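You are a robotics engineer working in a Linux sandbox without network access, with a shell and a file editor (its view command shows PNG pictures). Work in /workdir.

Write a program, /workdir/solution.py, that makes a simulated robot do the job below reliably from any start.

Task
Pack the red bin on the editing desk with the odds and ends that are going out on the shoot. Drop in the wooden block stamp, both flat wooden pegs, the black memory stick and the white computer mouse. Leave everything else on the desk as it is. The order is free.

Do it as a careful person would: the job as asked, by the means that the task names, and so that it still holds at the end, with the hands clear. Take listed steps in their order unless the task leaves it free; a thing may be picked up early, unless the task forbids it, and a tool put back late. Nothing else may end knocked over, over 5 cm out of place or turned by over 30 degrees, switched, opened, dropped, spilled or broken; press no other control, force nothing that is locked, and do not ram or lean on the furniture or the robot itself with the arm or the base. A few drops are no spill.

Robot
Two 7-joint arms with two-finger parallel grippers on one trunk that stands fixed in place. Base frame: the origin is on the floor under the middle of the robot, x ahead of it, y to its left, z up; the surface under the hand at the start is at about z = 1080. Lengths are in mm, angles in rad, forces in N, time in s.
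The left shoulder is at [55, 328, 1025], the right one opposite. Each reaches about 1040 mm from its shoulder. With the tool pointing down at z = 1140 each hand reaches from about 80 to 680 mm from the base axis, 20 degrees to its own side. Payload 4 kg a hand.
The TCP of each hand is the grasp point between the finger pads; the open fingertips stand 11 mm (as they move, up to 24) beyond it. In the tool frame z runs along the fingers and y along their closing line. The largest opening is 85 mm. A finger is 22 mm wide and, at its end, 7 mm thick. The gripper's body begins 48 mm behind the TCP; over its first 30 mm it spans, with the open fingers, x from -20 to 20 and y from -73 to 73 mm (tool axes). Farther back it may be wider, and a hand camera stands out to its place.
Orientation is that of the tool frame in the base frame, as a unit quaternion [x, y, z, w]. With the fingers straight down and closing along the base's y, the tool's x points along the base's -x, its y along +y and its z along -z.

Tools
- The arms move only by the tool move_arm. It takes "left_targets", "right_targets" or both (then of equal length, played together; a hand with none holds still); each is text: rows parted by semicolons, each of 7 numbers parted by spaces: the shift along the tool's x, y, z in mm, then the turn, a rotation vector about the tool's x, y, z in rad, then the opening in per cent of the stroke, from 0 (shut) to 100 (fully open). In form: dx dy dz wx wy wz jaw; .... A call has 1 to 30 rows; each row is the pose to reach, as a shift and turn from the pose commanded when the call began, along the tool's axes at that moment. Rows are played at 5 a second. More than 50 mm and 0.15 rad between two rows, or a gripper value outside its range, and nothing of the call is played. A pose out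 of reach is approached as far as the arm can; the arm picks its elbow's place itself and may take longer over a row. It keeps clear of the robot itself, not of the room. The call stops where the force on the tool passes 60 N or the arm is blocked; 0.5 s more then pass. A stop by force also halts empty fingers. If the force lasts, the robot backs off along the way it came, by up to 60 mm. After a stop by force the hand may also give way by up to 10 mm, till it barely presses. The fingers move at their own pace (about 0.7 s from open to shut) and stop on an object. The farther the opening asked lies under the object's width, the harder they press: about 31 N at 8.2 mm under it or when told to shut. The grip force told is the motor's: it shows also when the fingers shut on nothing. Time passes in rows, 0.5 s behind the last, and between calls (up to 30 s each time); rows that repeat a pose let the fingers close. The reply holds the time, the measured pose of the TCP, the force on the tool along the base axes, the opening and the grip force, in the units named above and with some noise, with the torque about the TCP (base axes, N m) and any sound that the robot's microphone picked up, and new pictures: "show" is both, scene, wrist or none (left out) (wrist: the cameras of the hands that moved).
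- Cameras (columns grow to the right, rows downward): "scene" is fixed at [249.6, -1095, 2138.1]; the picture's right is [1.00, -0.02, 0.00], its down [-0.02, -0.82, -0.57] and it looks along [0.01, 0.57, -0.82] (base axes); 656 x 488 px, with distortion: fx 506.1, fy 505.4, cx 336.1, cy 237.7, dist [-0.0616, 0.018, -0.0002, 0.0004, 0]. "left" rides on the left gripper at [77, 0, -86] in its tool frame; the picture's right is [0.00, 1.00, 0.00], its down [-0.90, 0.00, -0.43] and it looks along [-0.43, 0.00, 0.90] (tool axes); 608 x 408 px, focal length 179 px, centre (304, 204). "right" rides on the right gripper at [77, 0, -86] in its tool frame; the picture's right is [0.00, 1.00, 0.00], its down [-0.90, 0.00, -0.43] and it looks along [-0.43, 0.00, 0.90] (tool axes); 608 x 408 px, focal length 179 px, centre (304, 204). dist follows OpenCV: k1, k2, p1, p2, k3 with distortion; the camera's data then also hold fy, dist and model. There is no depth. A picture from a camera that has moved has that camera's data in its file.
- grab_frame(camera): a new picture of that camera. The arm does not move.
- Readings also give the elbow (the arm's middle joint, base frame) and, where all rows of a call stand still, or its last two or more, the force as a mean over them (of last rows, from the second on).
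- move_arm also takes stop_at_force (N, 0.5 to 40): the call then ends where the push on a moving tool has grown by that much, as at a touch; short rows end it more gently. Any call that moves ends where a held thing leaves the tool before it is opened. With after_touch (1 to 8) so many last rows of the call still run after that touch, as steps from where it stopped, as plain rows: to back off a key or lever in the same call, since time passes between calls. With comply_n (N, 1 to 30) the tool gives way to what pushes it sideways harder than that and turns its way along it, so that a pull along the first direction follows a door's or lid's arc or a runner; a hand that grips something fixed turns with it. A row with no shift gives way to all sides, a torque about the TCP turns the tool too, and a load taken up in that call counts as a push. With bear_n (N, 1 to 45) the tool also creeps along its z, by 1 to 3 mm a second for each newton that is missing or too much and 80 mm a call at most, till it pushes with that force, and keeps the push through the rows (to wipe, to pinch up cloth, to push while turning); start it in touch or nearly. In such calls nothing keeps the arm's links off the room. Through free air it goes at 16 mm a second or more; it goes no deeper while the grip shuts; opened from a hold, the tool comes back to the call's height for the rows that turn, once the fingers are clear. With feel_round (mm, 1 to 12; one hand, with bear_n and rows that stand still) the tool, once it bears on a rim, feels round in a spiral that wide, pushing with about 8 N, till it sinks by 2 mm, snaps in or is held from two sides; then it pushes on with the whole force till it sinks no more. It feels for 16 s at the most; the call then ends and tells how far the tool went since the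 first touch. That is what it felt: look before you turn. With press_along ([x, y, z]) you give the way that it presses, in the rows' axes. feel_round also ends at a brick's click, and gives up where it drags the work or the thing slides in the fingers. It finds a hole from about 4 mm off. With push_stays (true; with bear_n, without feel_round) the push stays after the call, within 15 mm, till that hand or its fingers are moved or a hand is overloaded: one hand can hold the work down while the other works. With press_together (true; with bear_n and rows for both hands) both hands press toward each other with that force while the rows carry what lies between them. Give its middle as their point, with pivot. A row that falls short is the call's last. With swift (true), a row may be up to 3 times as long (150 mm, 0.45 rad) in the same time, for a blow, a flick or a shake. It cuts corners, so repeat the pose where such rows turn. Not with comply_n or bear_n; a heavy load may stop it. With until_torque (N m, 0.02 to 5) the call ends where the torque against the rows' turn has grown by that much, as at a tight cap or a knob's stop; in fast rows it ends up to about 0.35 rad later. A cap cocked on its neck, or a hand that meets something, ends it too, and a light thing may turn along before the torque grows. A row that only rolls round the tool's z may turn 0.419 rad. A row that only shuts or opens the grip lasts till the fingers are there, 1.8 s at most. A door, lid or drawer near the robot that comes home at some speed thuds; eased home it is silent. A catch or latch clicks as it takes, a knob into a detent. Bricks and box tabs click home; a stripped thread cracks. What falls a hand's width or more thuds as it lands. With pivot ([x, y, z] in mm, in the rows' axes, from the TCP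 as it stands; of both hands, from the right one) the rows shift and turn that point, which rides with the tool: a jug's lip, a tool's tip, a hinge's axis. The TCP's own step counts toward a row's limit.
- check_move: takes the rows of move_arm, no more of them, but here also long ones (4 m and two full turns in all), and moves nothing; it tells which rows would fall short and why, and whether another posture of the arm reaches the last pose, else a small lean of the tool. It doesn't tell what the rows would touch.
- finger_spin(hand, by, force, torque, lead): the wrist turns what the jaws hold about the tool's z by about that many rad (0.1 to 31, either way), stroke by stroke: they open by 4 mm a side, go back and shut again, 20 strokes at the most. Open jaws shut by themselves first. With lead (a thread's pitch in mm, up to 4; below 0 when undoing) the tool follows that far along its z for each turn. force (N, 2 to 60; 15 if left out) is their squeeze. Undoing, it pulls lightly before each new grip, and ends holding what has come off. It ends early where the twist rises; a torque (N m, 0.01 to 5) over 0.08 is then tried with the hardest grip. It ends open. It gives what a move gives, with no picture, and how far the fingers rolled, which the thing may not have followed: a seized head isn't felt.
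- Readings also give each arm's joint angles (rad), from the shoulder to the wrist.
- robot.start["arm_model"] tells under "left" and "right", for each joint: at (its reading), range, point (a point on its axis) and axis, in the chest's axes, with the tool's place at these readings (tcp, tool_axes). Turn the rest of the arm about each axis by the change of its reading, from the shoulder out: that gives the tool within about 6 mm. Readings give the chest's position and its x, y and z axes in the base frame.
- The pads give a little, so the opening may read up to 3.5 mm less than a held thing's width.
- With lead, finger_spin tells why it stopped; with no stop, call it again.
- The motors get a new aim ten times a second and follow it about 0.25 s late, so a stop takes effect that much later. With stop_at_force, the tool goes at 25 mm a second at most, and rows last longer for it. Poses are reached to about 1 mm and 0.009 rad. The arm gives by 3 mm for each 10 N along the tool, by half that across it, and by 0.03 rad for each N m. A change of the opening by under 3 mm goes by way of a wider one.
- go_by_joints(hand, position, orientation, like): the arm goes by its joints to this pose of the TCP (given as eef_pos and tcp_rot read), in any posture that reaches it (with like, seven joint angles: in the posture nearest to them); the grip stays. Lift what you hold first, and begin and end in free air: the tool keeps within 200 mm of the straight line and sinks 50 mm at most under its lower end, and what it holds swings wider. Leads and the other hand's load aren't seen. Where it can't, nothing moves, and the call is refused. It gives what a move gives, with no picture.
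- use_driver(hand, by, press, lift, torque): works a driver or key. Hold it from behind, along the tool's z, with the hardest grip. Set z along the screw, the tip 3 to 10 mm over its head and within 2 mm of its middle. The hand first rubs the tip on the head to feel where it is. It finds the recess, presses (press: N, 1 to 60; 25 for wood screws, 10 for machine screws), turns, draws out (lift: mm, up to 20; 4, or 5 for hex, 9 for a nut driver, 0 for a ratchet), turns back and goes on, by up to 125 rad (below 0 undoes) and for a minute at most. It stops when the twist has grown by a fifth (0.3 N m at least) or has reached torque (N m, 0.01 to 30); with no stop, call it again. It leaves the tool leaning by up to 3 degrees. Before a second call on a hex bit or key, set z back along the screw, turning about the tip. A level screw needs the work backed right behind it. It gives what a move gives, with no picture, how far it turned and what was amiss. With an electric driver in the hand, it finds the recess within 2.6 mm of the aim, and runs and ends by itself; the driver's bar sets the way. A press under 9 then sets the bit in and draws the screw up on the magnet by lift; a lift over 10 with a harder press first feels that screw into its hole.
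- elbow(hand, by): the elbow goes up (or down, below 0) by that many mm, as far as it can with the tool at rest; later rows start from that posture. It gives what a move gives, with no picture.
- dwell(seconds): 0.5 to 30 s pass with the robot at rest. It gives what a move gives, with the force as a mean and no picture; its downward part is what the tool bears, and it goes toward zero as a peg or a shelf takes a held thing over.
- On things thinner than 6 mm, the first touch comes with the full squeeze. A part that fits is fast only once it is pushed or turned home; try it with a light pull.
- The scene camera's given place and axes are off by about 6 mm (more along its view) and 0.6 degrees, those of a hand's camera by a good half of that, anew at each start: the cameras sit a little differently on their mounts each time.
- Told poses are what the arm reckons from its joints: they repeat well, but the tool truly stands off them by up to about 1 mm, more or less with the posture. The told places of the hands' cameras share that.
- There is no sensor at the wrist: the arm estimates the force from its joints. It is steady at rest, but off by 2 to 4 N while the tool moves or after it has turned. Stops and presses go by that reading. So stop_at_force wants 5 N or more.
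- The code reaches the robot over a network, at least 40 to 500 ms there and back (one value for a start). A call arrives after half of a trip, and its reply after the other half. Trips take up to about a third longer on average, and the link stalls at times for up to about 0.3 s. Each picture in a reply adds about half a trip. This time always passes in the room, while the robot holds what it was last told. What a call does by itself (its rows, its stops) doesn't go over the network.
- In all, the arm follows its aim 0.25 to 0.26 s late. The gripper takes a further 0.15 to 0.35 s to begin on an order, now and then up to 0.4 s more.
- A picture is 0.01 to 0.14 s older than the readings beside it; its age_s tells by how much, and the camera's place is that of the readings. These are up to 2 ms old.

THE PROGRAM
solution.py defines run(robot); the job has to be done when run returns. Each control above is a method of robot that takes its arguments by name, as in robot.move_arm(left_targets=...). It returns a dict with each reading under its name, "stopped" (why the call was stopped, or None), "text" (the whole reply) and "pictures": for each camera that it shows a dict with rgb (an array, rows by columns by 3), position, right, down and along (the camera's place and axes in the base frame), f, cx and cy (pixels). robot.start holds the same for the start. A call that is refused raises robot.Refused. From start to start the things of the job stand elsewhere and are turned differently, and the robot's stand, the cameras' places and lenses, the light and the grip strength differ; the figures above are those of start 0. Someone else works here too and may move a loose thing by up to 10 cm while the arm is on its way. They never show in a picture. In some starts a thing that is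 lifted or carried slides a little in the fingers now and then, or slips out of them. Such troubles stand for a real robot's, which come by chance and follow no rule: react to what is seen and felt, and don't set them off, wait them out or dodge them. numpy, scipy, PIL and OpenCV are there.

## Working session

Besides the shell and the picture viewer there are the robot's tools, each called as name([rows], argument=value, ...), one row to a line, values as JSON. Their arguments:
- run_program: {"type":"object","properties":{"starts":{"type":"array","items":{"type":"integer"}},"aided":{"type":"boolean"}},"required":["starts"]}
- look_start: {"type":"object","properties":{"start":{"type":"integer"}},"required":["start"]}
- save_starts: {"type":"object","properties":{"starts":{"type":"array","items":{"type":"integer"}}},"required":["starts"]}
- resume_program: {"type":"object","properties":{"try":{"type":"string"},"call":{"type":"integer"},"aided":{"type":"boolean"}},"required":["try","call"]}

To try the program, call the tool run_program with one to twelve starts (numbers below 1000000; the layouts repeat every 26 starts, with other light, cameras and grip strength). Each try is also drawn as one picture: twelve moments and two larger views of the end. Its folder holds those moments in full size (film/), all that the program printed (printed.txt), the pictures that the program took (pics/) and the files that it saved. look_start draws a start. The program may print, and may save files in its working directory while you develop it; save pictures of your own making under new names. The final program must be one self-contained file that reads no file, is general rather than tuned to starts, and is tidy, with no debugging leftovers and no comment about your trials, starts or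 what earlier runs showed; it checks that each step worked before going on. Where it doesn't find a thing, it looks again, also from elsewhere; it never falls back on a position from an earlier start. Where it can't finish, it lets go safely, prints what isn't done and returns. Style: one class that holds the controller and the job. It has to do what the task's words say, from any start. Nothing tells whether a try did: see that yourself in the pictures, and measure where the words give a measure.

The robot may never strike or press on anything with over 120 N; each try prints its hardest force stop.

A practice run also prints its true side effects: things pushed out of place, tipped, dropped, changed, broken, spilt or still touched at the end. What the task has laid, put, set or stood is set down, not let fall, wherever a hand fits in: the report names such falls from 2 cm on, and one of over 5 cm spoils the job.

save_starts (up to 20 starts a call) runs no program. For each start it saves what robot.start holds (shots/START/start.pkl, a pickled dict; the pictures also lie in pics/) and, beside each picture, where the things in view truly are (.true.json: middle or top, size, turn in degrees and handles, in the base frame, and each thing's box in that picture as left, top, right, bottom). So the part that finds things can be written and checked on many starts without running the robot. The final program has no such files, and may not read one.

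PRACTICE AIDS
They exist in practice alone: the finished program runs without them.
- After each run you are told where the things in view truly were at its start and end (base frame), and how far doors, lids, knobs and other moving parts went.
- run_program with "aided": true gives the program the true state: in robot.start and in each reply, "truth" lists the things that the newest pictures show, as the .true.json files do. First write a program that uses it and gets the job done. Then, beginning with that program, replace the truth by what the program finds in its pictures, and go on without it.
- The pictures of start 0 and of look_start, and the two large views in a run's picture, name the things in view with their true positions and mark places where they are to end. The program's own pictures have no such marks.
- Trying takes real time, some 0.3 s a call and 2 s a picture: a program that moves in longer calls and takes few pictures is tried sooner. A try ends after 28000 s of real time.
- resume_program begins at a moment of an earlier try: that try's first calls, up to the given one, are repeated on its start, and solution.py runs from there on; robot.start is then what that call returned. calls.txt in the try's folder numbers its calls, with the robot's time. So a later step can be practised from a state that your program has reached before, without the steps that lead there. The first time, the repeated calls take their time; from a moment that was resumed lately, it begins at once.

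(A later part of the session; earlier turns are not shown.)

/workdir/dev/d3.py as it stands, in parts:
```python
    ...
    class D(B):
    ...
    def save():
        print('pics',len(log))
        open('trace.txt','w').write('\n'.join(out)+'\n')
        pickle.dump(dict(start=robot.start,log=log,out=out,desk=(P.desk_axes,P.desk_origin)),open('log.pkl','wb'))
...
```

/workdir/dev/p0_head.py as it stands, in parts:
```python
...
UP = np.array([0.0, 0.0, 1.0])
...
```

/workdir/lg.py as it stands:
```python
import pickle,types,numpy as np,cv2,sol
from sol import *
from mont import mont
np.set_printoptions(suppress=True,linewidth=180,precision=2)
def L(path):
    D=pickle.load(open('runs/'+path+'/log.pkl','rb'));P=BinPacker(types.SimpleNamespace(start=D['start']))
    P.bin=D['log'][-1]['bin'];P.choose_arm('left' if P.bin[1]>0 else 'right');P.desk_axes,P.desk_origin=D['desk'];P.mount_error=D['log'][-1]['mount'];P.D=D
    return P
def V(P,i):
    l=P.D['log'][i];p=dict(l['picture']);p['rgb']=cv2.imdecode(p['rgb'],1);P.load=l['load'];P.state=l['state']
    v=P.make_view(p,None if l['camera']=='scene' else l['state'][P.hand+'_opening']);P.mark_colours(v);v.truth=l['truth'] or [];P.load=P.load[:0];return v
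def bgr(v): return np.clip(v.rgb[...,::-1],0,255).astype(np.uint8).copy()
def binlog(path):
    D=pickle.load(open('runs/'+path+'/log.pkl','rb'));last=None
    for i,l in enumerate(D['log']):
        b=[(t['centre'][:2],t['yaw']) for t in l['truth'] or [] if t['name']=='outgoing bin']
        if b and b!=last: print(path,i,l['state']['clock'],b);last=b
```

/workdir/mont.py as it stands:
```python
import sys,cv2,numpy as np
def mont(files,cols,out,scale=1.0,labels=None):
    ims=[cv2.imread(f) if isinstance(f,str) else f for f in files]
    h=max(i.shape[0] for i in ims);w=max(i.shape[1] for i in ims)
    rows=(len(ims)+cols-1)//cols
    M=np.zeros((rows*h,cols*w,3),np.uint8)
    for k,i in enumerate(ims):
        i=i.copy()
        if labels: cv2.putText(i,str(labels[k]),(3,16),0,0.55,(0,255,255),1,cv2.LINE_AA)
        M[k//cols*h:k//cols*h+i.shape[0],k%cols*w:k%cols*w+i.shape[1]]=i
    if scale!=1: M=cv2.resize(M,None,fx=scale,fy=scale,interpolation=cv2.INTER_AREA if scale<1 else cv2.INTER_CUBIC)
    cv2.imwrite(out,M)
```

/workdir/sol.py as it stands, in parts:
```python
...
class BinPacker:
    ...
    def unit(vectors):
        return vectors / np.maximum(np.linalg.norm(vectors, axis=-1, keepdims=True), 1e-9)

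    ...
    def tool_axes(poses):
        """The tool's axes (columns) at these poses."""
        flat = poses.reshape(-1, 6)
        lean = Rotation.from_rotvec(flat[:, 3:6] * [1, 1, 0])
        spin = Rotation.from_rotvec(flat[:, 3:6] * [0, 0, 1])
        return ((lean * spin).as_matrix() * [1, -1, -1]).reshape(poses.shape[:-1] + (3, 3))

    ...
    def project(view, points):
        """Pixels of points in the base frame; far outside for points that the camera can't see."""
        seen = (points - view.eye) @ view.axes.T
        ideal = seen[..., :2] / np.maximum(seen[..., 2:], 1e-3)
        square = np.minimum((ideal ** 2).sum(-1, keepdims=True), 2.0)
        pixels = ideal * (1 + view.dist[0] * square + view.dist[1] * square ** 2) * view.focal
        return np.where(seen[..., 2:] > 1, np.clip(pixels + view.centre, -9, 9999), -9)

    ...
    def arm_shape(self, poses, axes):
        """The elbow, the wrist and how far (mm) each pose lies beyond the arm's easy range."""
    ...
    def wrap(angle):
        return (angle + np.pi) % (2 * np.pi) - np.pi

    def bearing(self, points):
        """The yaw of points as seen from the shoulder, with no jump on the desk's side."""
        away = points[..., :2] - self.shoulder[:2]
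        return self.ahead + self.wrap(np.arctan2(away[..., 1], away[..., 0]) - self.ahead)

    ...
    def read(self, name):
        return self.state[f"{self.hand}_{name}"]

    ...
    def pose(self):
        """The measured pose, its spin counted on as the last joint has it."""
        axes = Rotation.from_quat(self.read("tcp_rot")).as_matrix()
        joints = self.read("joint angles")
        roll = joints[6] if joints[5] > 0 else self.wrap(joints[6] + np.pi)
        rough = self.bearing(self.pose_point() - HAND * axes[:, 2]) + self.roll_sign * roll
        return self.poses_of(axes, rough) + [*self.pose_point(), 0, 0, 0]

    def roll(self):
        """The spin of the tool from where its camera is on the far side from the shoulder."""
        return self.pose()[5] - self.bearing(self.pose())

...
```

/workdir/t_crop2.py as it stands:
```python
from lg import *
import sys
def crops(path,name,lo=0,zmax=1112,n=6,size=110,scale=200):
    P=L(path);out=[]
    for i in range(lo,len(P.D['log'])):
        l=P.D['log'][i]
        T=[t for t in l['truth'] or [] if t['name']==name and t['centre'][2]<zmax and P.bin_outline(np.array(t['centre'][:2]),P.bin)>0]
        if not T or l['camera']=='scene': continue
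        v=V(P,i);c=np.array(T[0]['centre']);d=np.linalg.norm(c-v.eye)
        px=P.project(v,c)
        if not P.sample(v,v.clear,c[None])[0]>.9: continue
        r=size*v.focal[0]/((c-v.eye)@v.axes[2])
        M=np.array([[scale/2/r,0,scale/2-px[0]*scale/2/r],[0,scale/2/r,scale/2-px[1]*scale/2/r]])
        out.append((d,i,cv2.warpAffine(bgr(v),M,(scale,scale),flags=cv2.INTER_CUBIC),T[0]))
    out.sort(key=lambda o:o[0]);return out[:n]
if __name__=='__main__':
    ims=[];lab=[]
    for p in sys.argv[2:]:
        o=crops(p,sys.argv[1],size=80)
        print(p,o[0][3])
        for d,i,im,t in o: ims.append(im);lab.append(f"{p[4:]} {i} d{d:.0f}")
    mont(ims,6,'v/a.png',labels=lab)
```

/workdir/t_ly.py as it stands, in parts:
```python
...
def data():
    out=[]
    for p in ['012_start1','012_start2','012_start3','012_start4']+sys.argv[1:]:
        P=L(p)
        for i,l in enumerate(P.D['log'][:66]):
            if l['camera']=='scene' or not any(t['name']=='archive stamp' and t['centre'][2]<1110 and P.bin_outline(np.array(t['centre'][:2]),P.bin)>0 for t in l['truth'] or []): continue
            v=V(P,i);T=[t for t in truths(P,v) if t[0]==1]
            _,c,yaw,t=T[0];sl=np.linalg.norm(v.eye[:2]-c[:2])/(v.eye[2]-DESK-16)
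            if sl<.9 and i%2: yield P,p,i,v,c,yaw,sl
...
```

run_program(starts=[3,5,6,7], aided=true)

```text
start 3: the program ran to its end; ended at 460 s after 173 calls; force stops 0; side effects: none; picture: runs/013_start3/film.png
truly, at the start (base frame, mm): archive stamp middle [274.0, 760.0, 1119.0], turned -101.0 degrees; outgoing bin middle [474.0, 514.0, 1150.0], turned 143.0 degrees; wooden peg middle [110.0, 785.0, 1083.0], turned 149.0 degrees; wooden peg middle [549.0, 141.0, 1083.0], turned -90.0 degrees; memory stick middle [175.0, 730.0, 1084.0], turned 3.0 degrees; computer mouse middle [672.0, 182.0, 1096.0], turned -30.0 degrees; wooden peg jaw middle [116.0, 781.0, 1090.0], turned to -0.0 degrees (shut 0.0, open 10.0); earbud middle [177.0, 843.0, 1085.0], turned 23.0 degrees; keyboard page up key middle [-33.0, 824.0, 1091.0], slid to -0.0 (shut 0.0, open 2.0); keyboard page down key middle [-48.0, 809.0, 1091.0], slid to -0.0 (shut 0.0, open 2.0); keyboard home key middle [-48.0, 839.0, 1091.0], slid to -0.0 (shut 0.0, open 2.0); keyboard right key middle [-91.0, 766.0, 1091.0], slid to -0.0 (shut 0.0, open 2.0); keyboard end key middle [-63.0, 824.0, 1091.0], slid to -0.0 (shut 0.0, open 2.0); travel mug middle [386.0, 851.0, 1165.0], turned -45.0 degrees; keyboard up key middle [-92.0, 795.0, 1091.0], slid to -0.0 (shut 0.0, open 2.0); keyboard down key middle [-106.0, 781.0, 1091.0], slid to -0.0 (shut 0.0, open 2.0)
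truly, at the end (base frame, mm): archive stamp middle [507.0, 428.0, 1123.0], turned -108.0 degrees; outgoing bin middle [475.0, 514.0, 1150.0], turned 143.0 degrees; wooden peg middle [584.0, 525.0, 1086.0], turned 20.0 degrees; wooden peg middle [479.0, 367.0, 1089.0], turned 122.0 degrees; memory stick middle [388.0, 500.0, 1088.0], turned 7.0 degrees; computer mouse middle [471.0, 594.0, 1097.0], turned 8.0 degrees; wooden peg jaw middle [488.0, 364.0, 1089.0], turned to -0.0 degrees (shut 0.0, open 10.0); wooden peg jaw middle [577.0, 522.0, 1093.0], turned to -0.0 degrees (shut 0.0, open 10.0); cue sheet page middle [614.0, 734.0, 1272.0], its own corners [[481.0, 713.0, 1254.0], [607.0, 599.0, 1257.0], [749.0, 757.0, 1275.0], [623.0, 871.0, 1275.0]], 100% lying open; chair right armrest middle [737.0, -491.0, 889.0], turned to -0.0 degrees (shut -18.0, open 18.0); travel mug lid middle [386.0, 851.0, 1262.0], turned -45.0 degrees; desk top middle [698.0, 490.0, 1056.0], slid to -0.5 (shut -140.0, open 60.0); travel mug middle [386.0, 851.0, 1165.0], turned -45.0 degrees; chair left armrest middle [430.0, 0.0, 889.0], turned to -0.0 degrees (shut -18.0, open 18.0); chair seat middle [534.0, -278.0, 707.0], turned to 0.0 degrees (shut 0.0, open 360.0)
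truly, parts that move: wooden peg jaw turns from 0 (shut) to 10 (open) degrees: -0 at the start, -0 to -0 on the way, -0 at the end; keyboard page up key slides from 0 (shut) to 2 (open) mm: -0 at the start, -0 to -0 on the way, -0 at the end; keyboard page down key slides from 0 (shut) to 2 (open) mm: -0 at the start, -0 to -0 on the way, -0 at the end; keyboard home key slides from 0 (shut) to 2 (open) mm: -0 at the start, -0 to -0 on the way, -0 at the end; keyboard right key slides from 0 (shut) to 2 (open) mm: -0 at the start, -0 to -0 on the way, -0 at the end; keyboard end key slides from 0 (shut) to 2 (open) mm: -0 at the start, -0 to -0 on the way, -0 at the end; keyboard up key slides from 0 (shut) to 2 (open) mm: -0 at the start, -0 to -0 on the way, -0 at the end; keyboard down key slides from 0 (shut) to 2 (open) mm: -0 at the start, -0 to -0 on the way, -0 at the end
86 DROP stamp at [ 302.  636. 1278.] outline 62
124 DROP stamp at [ 254.  598. 1259.] outline 77
214 DROP mouse at [ 563.  231. 1229.] outline 95
255 DROP stick at [ 223.  641. 1231.] outline 128
343 DROP peg at [ 494.  359. 1299.] outline -36
358 aim mouse4@[571. 226.]/151 0.93 False gap 1
All five things are in the bin.
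pics 38

start 5: the program ran to its end; ended at 712 s after 287 calls; force stops 0; side effects: stamp on the floor; picture: runs/013_start5/film.png
truly, at the start (base frame, mm): archive stamp middle [603.0, -391.0, 1119.0], turned 67.0 degrees; outgoing bin middle [417.0, -530.0, 1150.0], turned -135.0 degrees; wooden peg middle [725.0, -167.0, 1083.0], turned 145.0 degrees; wooden peg middle [283.0, -725.0, 1083.0], turned 109.0 degrees; memory stick middle [552.0, -333.0, 1084.0], turned 117.0 degrees; computer mouse middle [147.0, -778.0, 1096.0], turned -120.0 degrees; wooden peg jaw middle [285.0, -732.0, 1090.0], turned to -0.0 degrees (shut 0.0, open 10.0); mouse mat middle [133.0, -843.0, 1081.0], turned -143.0 degrees; mixer channel ten bass knob middle [568.0, 398.0, 820.0], turned to -0.0 degrees (shut -135.0, open 135.0); mixer channel nine bass knob middle [549.0, 417.0, 820.0], turned to -0.0 degrees (shut -135.0, open 135.0); mixer channel ten mid knob middle [591.0, 421.0, 830.0], turned to -0.0 degrees (shut -135.0, open 135.0); mixer channel eleven bass knob middle [587.0, 378.0, 820.0], turned to -0.0 degrees (shut -135.0, open 135.0); mixer channel ten pan knob middle [545.0, 374.0, 810.0], turned to -0.0 degrees (shut -135.0, open 135.0); mixer channel nine mid knob middle [572.0, 440.0, 830.0], turned to -0.0 degrees (shut -135.0, open 135.0); mixer channel nine pan knob middle [525.0, 394.0, 810.0], turned to -0.0 degrees (shut -135.0, open 135.0); mixer channel eleven mid knob middle [611.0, 401.0, 830.0], turned to -0.0 degrees (shut -135.0, open 135.0)
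truly, at the end (base frame, mm): outgoing bin middle [417.0, -530.0, 1150.0], turned -135.0 degrees; wooden peg middle [326.0, -531.0, 1089.0], turned 180.0 degrees; wooden peg middle [536.0, -531.0, 1089.0], turned 2.0 degrees; memory stick middle [504.0, -335.0, 1089.0], turned 105.0 degrees; computer mouse middle [417.0, -447.0, 1097.0], turned -15.0 degrees; mobile phone middle [-34.0, -975.0, 1084.0], turned -139.0 degrees; bottle cap middle [65.0, -1182.0, 1280.0], turned 5.0 degrees; water bottle middle [65.0, -1182.0, 1181.0], turned 5.0 degrees; mouse mat middle [133.0, -843.0, 1081.0], turned -143.0 degrees; charging lead small plug middle [214.0, -1043.0, 1083.0], turned 159.0 degrees; storyboard page middle [124.0, -1241.0, 1274.0], its own corners [[136.0, -1076.0, 1269.0], [-41.0, -1253.0, 1269.0], [112.0, -1406.0, 1275.0], [288.0, -1229.0, 1275.0]], 100% lying open; sticky note pad middle [-231.0, -1100.0, 1131.0], turned -127.0 degrees; mixer channel ten bass knob middle [568.0, 398.0, 820.0], turned to -0.0 degrees (shut -135.0, open 135.0); mixer channel nine bass knob middle [549.0, 417.0, 820.0], turned to -0.0 degrees (shut -135.0, open 135.0); mixer channel ten mid knob middle [591.0, 421.0, 830.0], turned to -0.0 degrees (shut -135.0, open 135.0); mixer channel eleven bass knob middle [587.0, 378.0, 820.0], turned to -0.0 degrees (shut -135.0, open 135.0)
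truly, parts that move: wooden peg jaw turns from 0 (shut) to 10 (open) degrees: -0 at the start, -0 to 10 on the way, -0 at the end; mixer channel ten bass knob turns from -135 (shut) to 135 (open) degrees: -0 at the start, -0 to -0 on the way, -0 at the end; mixer channel nine bass knob turns from -135 (shut) to 135 (open) degrees: -0 at the start, -0 to -0 on the way, -0 at the end; mixer channel ten mid knob turns from -135 (shut) to 135 (open) degrees: -0 at the start, -0 to -0 on the way, -0 at the end; mixer channel eleven bass knob turns from -135 (shut) to 135 (open) degrees: -0 at the start, -0 to -0 on the way, -0 at the end; mixer channel ten pan knob turns from -135 (shut) to 135 (open) degrees: -0 at the start, -0 to -0 on the way, -0 at the end; mixer channel nine mid knob turns from -135 (shut) to 135 (open) degrees: -0 at the start, -0 to -0 on the way, -0 at the end; mixer channel nine pan knob turns from -135 (shut) to 135 (open) degrees: -0 at the start, -0 to -0 on the way, -0 at the end
86 DROP mouse at [ 248. -633. 1281.] outline 43
122 DROP stamp at [ 540. -397. 1302.] outline 29
225 DROP stick at [ 476. -387. 1284.] outline -9
239 elbow [-17.  63.   9.] -> [-9. 42.  4.] 1.4s None
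282 DROP peg at [ 559. -330. 1263.] outline 90
286 elbow [-39. -51.   4.] -> [-38. -50.   4.] 1.2s None
294 elbow [-16.  74.  12.] -> [-10.  57.   7.] 1.3s None
367 aim peg2@[ 384. -876.]/26 0.71 False gap 24
367 examine peg2@[ 387. -884.]/22 0.62
425 aim peg2@[ 387. -884.]/20 0.67 False gap 2
475 examine stick3@[ 504. -340.]/99 0.60
479 elbow [-4. 45.  3.] -> [-4. 44.  3.] 1.0s None
479 examine peg2@[ 551. -306.]/159 0.63
484 elbow [-14.  70.   8.] -> [-6. 40.  3.] 1.5s None
Not in the bin: stamp, stick.
pics 98

start 6: the program ran to its end; ended at 395 s after 160 calls; force stops 0; side effects: none; picture: runs/013_start6/film.png
truly, at the start (base frame, mm): archive stamp middle [607.0, -176.0, 1119.0], turned -122.0 degrees; outgoing bin middle [398.0, -518.0, 1150.0], turned 56.0 degrees; wooden peg middle [653.0, -315.0, 1083.0], turned -164.0 degrees; memory stick middle [628.0, -440.0, 1084.0], turned 95.0 degrees; computer mouse middle [111.0, -743.0, 1096.0], turned -120.0 degrees; wooden peg jaw middle [660.0, -314.0, 1090.0], turned to -0.0 degrees (shut 0.0, open 10.0); earbud middle [772.0, -247.0, 1085.0], turned -67.0 degrees; keyboard right key middle [695.0, 21.0, 1091.0], slid to -0.0 (shut 0.0, open 2.0); keyboard page down key middle [739.0, -23.0, 1091.0], slid to -0.0 (shut 0.0, open 2.0); keyboard page up key middle [753.0, -37.0, 1091.0], slid to -0.0 (shut 0.0, open 2.0); keyboard up key middle [724.0, 21.0, 1091.0], slid to -0.0 (shut 0.0, open 2.0); keyboard down key middle [710.0, 35.0, 1091.0], slid to -0.0 (shut 0.0, open 2.0); keyboard end key middle [753.0, -8.0, 1091.0], slid to -0.0 (shut 0.0, open 2.0); keyboard home key middle [768.0, -23.0, 1091.0], slid to -0.0 (shut 0.0, open 2.0); mixer channel eight pan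 knob middle [471.0, 449.0, 810.0], turned to -0.0 degrees (shut -135.0, open 135.0); mixer channel nine pan knob middle [490.0, 429.0, 810.0], turned to -0.0 degrees (shut -135.0, open 135.0)
truly, at the end (base frame, mm): archive stamp middle [391.0, -416.0, 1099.0], turned 123.0 degrees; outgoing bin middle [418.0, -530.0, 1150.0], turned 54.0 degrees; wooden peg middle [512.0, -526.0, 1086.0], turned -171.0 degrees; memory stick middle [469.0, -425.0, 1088.0], turned 85.0 degrees; computer mouse middle [327.0, -539.0, 1097.0], turned -1.0 degrees; wooden peg jaw middle [432.0, -645.0, 1093.0], turned to -0.0 degrees (shut 0.0, open 10.0); wooden peg jaw middle [518.0, -525.0, 1093.0], turned to -0.0 degrees (shut 0.0, open 10.0); mixer channel eight pan knob middle [471.0, 449.0, 810.0], turned to -0.0 degrees (shut -135.0, open 135.0); mixer channel nine pan knob middle [490.0, 429.0, 810.0], turned to -0.0 degrees (shut -135.0, open 135.0); mixer channel eight fader middle [413.0, 391.0, 782.0], slid to 30.0 (shut 0.0, open 60.0); mixer channel seven pan knob middle [451.0, 468.0, 810.0], turned to -0.0 degrees (shut -135.0, open 135.0); mixer channel ten pan knob middle [509.0, 410.0, 810.0], turned to -0.0 degrees (shut -135.0, open 135.0); mixer channel ten fader middle [452.0, 352.0, 782.0], slid to 30.0 (shut 0.0, open 60.0); mixer channel six pan knob middle [432.0, 487.0, 810.0], turned to -0.0 degrees (shut -135.0, open 135.0); mixer channel eight bass knob middle [494.0, 472.0, 820.0], turned to -0.0 degrees (shut -135.0, open 135.0); mixer channel nine bass knob middle [513.0, 452.0, 820.0], turned to -0.0 degrees (shut -135.0, open 135.0)
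truly, parts that move: wooden peg jaw turns from 0 (shut) to 10 (open) degrees: -0 at the start, -0 to -0 on the way, -0 at the end; keyboard right key slides from 0 (shut) to 2 (open) mm: -0 at the start, -0 to -0 on the way, -0 at the end; keyboard page down key slides from 0 (shut) to 2 (open) mm: -0 at the start, -0 to -0 on the way, -0 at the end; keyboard page up key slides from 0 (shut) to 2 (open) mm: -0 at the start, -0 to -0 on the way, -0 at the end; keyboard up key slides from 0 (shut) to 2 (open) mm: -0 at the start, -0 to -0 on the way, -0 at the end; keyboard down key slides from 0 (shut) to 2 (open) mm: -0 at the start, -0 to -0 on the way, -0 at the end; keyboard end key slides from 0 (shut) to 2 (open) mm: -0 at the start, -0 to -0 on the way, -0 at the end; keyboard home key slides from 0 (shut) to 2 (open) mm: -0 at the start, -0 to -0 on the way, -0 at the end
80 DROP peg at [ 224. -640. 1243.] outline 49
94 aim mouse4@[ 111. -742.]/66 0.95 False gap 0
104 travel [ 100.96 -747.14 1194.06    0.11   -0.19   -2.24] gap 1 True
122 DROP mouse at [ 118. -726. 1206.] outline 177
204 DROP stamp at [ 467. -355. 1307.] outline 23
287 DROP stamp at [ 444. -353. 1284.] outline 16
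356 aim stick3@[ 631. -447.]/106 0.68 False gap -55
384 DROP stick at [ 457. -430. 1302.] outline -40
391 bin [ 417.02 -533.58    0.94] by 22.9
All five things are in the bin.
pics 36

start 7: the program ran to its end; ended at 533 s after 194 calls; force stops 0; side effects: none; picture: runs/013_start7/film.png
truly, at the start (base frame, mm): archive stamp middle [780.0, -327.0, 1119.0], turned 121.0 degrees; outgoing bin middle [448.0, -543.0, 1150.0], turned -45.0 degrees; wooden peg middle [626.0, -138.0, 1083.0], turned -25.0 degrees; wooden peg middle [127.0, -570.0, 1083.0], turned 122.0 degrees; memory stick middle [574.0, -239.0, 1084.0], turned -144.0 degrees; computer mouse middle [111.0, -743.0, 1096.0], turned -120.0 degrees; wooden peg jaw middle [131.0, -576.0, 1090.0], turned to -0.0 degrees (shut 0.0, open 10.0); mouse mat middle [97.0, -807.0, 1081.0], turned -143.0 degrees; desk top middle [420.0, -769.0, 1057.0], slid to -0.0 (shut -140.0, open 60.0); memory stick middle [417.0, -839.0, 1084.0], turned -125.0 degrees; memory stick middle [376.0, -905.0, 1084.0], turned -145.0 degrees; charging lead small plug middle [179.0, -1008.0, 1083.0], turned 159.0 degrees; mixer channel eight pan knob middle [471.0, 449.0, 810.0], turned to -0.0 degrees (shut -135.0, open 135.0); mixer channel eight fader middle [413.0, 391.0, 782.0], slid to 30.0 (shut 0.0, open 60.0); charging lead wide plug middle [371.0, -948.0, 1084.0], turned 78.0 degrees; mixer channel ten fader middle [452.0, 352.0, 782.0], slid to 30.0 (shut 0.0, open 60.0)
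truly, at the end (base frame, mm): archive stamp middle [407.0, -475.0, 1099.0], turned -13.0 degrees; outgoing bin middle [448.0, -543.0, 1149.0], turned -45.0 degrees; wooden peg middle [475.0, -453.0, 1086.0], turned 90.0 degrees; memory stick middle [353.0, -547.0, 1088.0], turned 178.0 degrees; computer mouse middle [452.0, -633.0, 1096.0], turned -93.0 degrees; wooden peg jaw middle [475.0, -460.0, 1093.0], turned to -0.0 degrees (shut 0.0, open 10.0); wooden peg jaw middle [536.0, -533.0, 1093.0], turned to -0.0 degrees (shut 0.0, open 10.0); mixer channel eight pan knob middle [471.0, 449.0, 810.0], turned to -0.0 degrees (shut -135.0, open 135.0); mixer channel nine pan knob middle [490.0, 429.0, 810.0], turned to -0.0 degrees (shut -135.0, open 135.0); mixer channel eight fader middle [413.0, 391.0, 782.0], slid to 30.0 (shut 0.0, open 60.0); mixer channel seven pan knob middle [451.0, 468.0, 810.0], turned to -0.0 degrees (shut -135.0, open 135.0); mixer channel ten pan knob middle [509.0, 410.0, 810.0], turned to -0.0 degrees (shut -135.0, open 135.0); mixer channel ten fader middle [452.0, 352.0, 782.0], slid to 30.0 (shut 0.0, open 60.0); mixer channel six pan knob middle [432.0, 487.0, 810.0], turned to -0.0 degrees (shut -135.0, open 135.0); mixer channel eight bass knob middle [494.0, 472.0, 820.0], turned to -0.0 degrees (shut -135.0, open 135.0); mixer channel nine bass knob middle [513.0, 452.0, 820.0], turned to -0.0 degrees (shut -135.0, open 135.0)
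truly, parts that move: wooden peg jaw turns from 0 (shut) to 10 (open) degrees: -0 at the start, -0 to -0 on the way, -0 at the end; desk top slides from -140 (shut) to 60 (open) mm: -0 at the start, -0.6 to -0 on the way, -0.6 at the end; mixer channel eight pan knob turns from -135 (shut) to 135 (open) degrees: -0 at the start, -0 to -0 on the way, -0 at the end; mixer channel eight fader slides from 0 (shut) to 60 (open) mm: 30 at the start, 30 to 30 on the way, 30 at the end; mixer channel ten fader slides from 0 (shut) to 60 (open) mm: 30 at the start, 30 to 30 on the way, 30 at the end; mixer channel six pan knob turns from -135 (shut) to 135 (open) degrees: -0 at the start, -0 to -0 on the way, -0 at the end; mixer channel eight bass knob turns from -135 (shut) to 135 (open) degrees: -0 at the start, -0 to -0 on the way, -0 at the end; mixer channel nine bass knob turns from -135 (shut) to 135 (open) degrees: -0 at the start, -0 to -0 on the way, -0 at the end
91 DROP peg at [ 240. -620. 1251.] outline 48
129 DROP mouse at [ 192. -652. 1253.] outline 105
171 DROP stick at [ 559. -257. 1202.] outline 133
390 examine stamp0@[ 776. -328.]/115 0.59
420 DROP stamp at [ 645. -350. 1227.] outline 128
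464 DROP stamp at [ 563. -264. 1230.] outline 131
All five things are in the bin.
pics 42
```

```bash
cd /workdir && python3 -c "
from lg import *
binlog('013_start6')"; grep -v '^pic' runs/013_start6/trace.txt | sed 's/miss \[[^]]*\]//' | awk '$1>=345 && $1<=392' | cut -c1-190; python3 - <<'E'
from t_crop2 import *
ims=[];lab=[]
P=L('013_start5')
def crop(i,c,size=70,scale=200):
    v=V(P,i);c=np.array(c,float);px=P.project(v,c);r=size*v.focal[0]/((c-v.eye)@v.axes[2])
    M=np.array([[scale/2/r,0,scale/2-px[0]*scale/2/r],[0,scale/2/r,scale/2-px[1]*scale/2/r]]);return cv2.warpAffine(bgr(v),M,(scale,scale),flags=cv2.INTER_CUBIC)
for c in([504,-335,1089],[386,-882,1087],[551,-306,1087]):
    I=sorted(range(30,len(P.D['log'])),key=lambda i:np.linalg.norm(np.array(P.D['log'][i]['picture']['position'])-c))[:6 if c[0]==504 else 3]
    ims+=[crop(i,c) for i in I];lab+=I
mont(ims,6,'v/a.png',labels=lab)
print([t for t in P.D['log'][-1]['truth']+P.D['log'][60]['truth']+P.D['log'][55]['truth'] if t['name']=='memory stick'][:3])
E
```

```text
013_start6 0 13.7 [([398.0, -518.0], 56.0)]
013_start6 32 356.3 [([415.0, -527.0], 54.0)]
013_start6 34 390.6 [([418.0, -530.0], 54.0)]
345 travel [ 320.58 -478.66 1300.     -0.17   -0.3    -0.52] gap 45 True  elbow off 30 [-0.941, -0.197, -0.267, 1.248, -0.105, 1.735, 0.113]
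347 bin [ 397.64 -522.17    0.97] by 3.5
347 covered 1024 of 10404
347 grip stick3@[ 631. -447.]/106 0.68 o46 [ 0.88 -0.18  0.51 -0.01 -3.42  0.23] gap 16 cost 1.8
356 travel [ 629.11 -430.58 1196.17   -0.51   -0.04   -1.47] gap 20 True  elbow off 60 [-0.084, 0.754, -0.742, 0.489, 1.096, 2.026, -1.497]
356 seen stick3@[ 629. -448.]/92 0.87 | 
356 aim stick3@[ 631. -447.]/106 0.68 False gap -55
356 grip stick3@[ 629. -448.]/92 0.87 o46 [ 0.85  0.06  0.53 -0.01 -4.9   0.84] gap 16 cost 1.9
365 travel [ 626.23 -403.79 1196.36   -0.53   -0.04   -1.47] gap 24 True  elbow off 60 [-0.028, 0.754, -0.735, 0.494, 1.11, 2.049, -1.527]
365 seen stick3@[ 628. -445.]/95 0.69 | stick3@[ 629. -448.]/92 0.87
365 aim stick3@[ 629. -448.]/92 0.87 True gap 16
372 touch -3.0 opening 45.9
375 close stick3@[ 629. -448.]/92 0.87 True 17.9
384 DROP stick at [ 457. -430. 1302.] outline -40
389 travel [ 320.73 -478.4  1300.     -0.17   -0.3    -0.52] gap 66 True  elbow off 45 [-1.094, -0.208, -0.36, 1.25, -0.147, 1.737, 0.162]
391 bin [ 417.02 -533.58    0.94] by 22.9
[{'name': 'memory stick', 'centre': [504.0, -335.0, 1089.0], 'size': [55.0, 18.0, 9.0], 'yaw': 105.0, 'tilt': 90, 'foot_top_z': [1080.0, 1098.0]}, {'name': 'memory stick', 'centre': [504.0, -335.0, 1089.0], 'size': [55.0, 18.0, 9.0], 'yaw': 105.0, 'tilt': 90, 'foot_top_z': [1080.0, 1098.0]}, {'name': 'memory stick', 'centre': [504.0, -335.0, 1089.0], 'size': [55.0, 18.0, 9.0], 'yaw': 105.0, 'tilt': 90, 'foot_top_z': [1080.0, 1098.0]}]
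```

View /workdir/v/a.png

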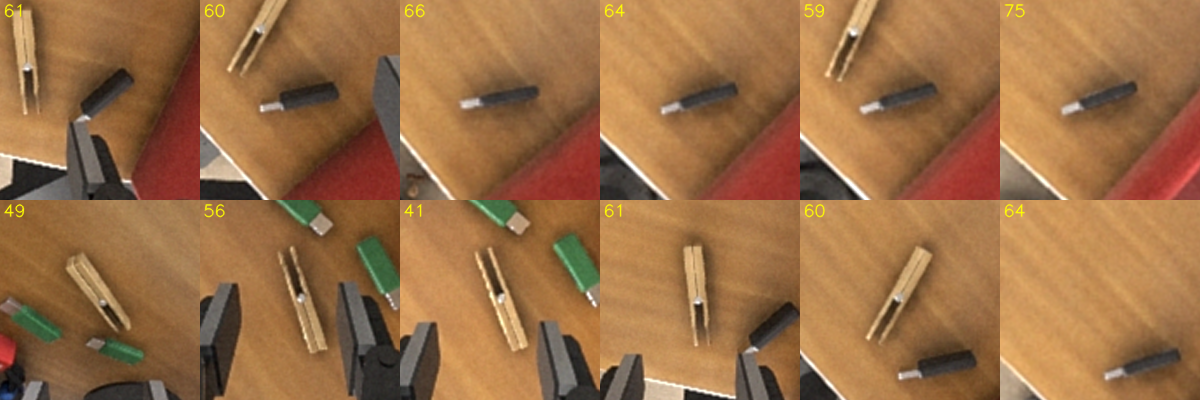

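```bash
cd /workdir && cat > t_sw.py <<'E'
from lg import *
import glob,os
R=[]
for f in sorted(glob.glob('runs/01*/log.pkl')):
    p=os.path.basename(os.path.dirname(f))
    if p=='012_start3': continue
    P=L(p);sg=1 if P.hand=='left' else -1
    for i,l in enumerate(P.D['log']):
        P.state=l['state'];ps=P.pose();ax=P.tool_axes(ps);e,w,_=P.arm_shape(ps,ax);a=np.array(P.read('elbow'))
        line=P.unit(w-P.shoulder);side=P.unit(np.cross(UP,line));up=np.cross(line,side)
        d=a-P.shoulder;sw=np.arctan2(d@side,d@up);rad=np.hypot(d@side,d@up)
        z=ax[:,2];fore=P.unit(w-e);bend=np.arccos(fore@z)
        R.append((sg,(a-e)@side,(a-e)@line,(a-e)@up,sw,rad,z@side,bend,P.wrap(P.bearing(w)),np.linalg.norm(w-P.shoulder),P.roll(),*P.read('joint angles')))
R=np.array(R);np.save('v/sw.npy',R)
im=np.full((560,1200,3),255,np.uint8)
for k,(c,n) in enumerate([(6,'tool side'),(7,'bend'),(8,'bearing*sg'),(9,'span'),(10,'roll'),(16,'j6')]):
    x=R[:,c]*(R[:,0] if c==8 else 1);ox,oy=k%3*400,k//3*280
    cv2.line(im,(ox,oy+140),(ox+390,oy+140),(200,200,200));cv2.putText(im,f"{n} {x.min():.2f}..{x.max():.2f}",(ox+5,oy+15),0,.5,(0,0,0))
    for xx,r in zip(x,R): cv2.circle(im,(int(ox+10+(xx-x.min())/np.ptp(x)*370),int(oy+140-r[1]*1.3)),1,(0,0,255) if r[0]>0 else (255,0,0),-1)
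cv2.imwrite('v/a.png',im);print(len(R),np.percentile(R[:,1:4],[1,10,50,90,99],axis=0))
E
python3 t_sw.py
```

```text
650 [[-68.26  -0.89 -30.88]
 [-36.34  -0.55 -11.86]
 [  2.17  -0.08  -1.47]
 [ 46.28   0.37  -0.06]
 [112.35   0.71   0.48]]
```

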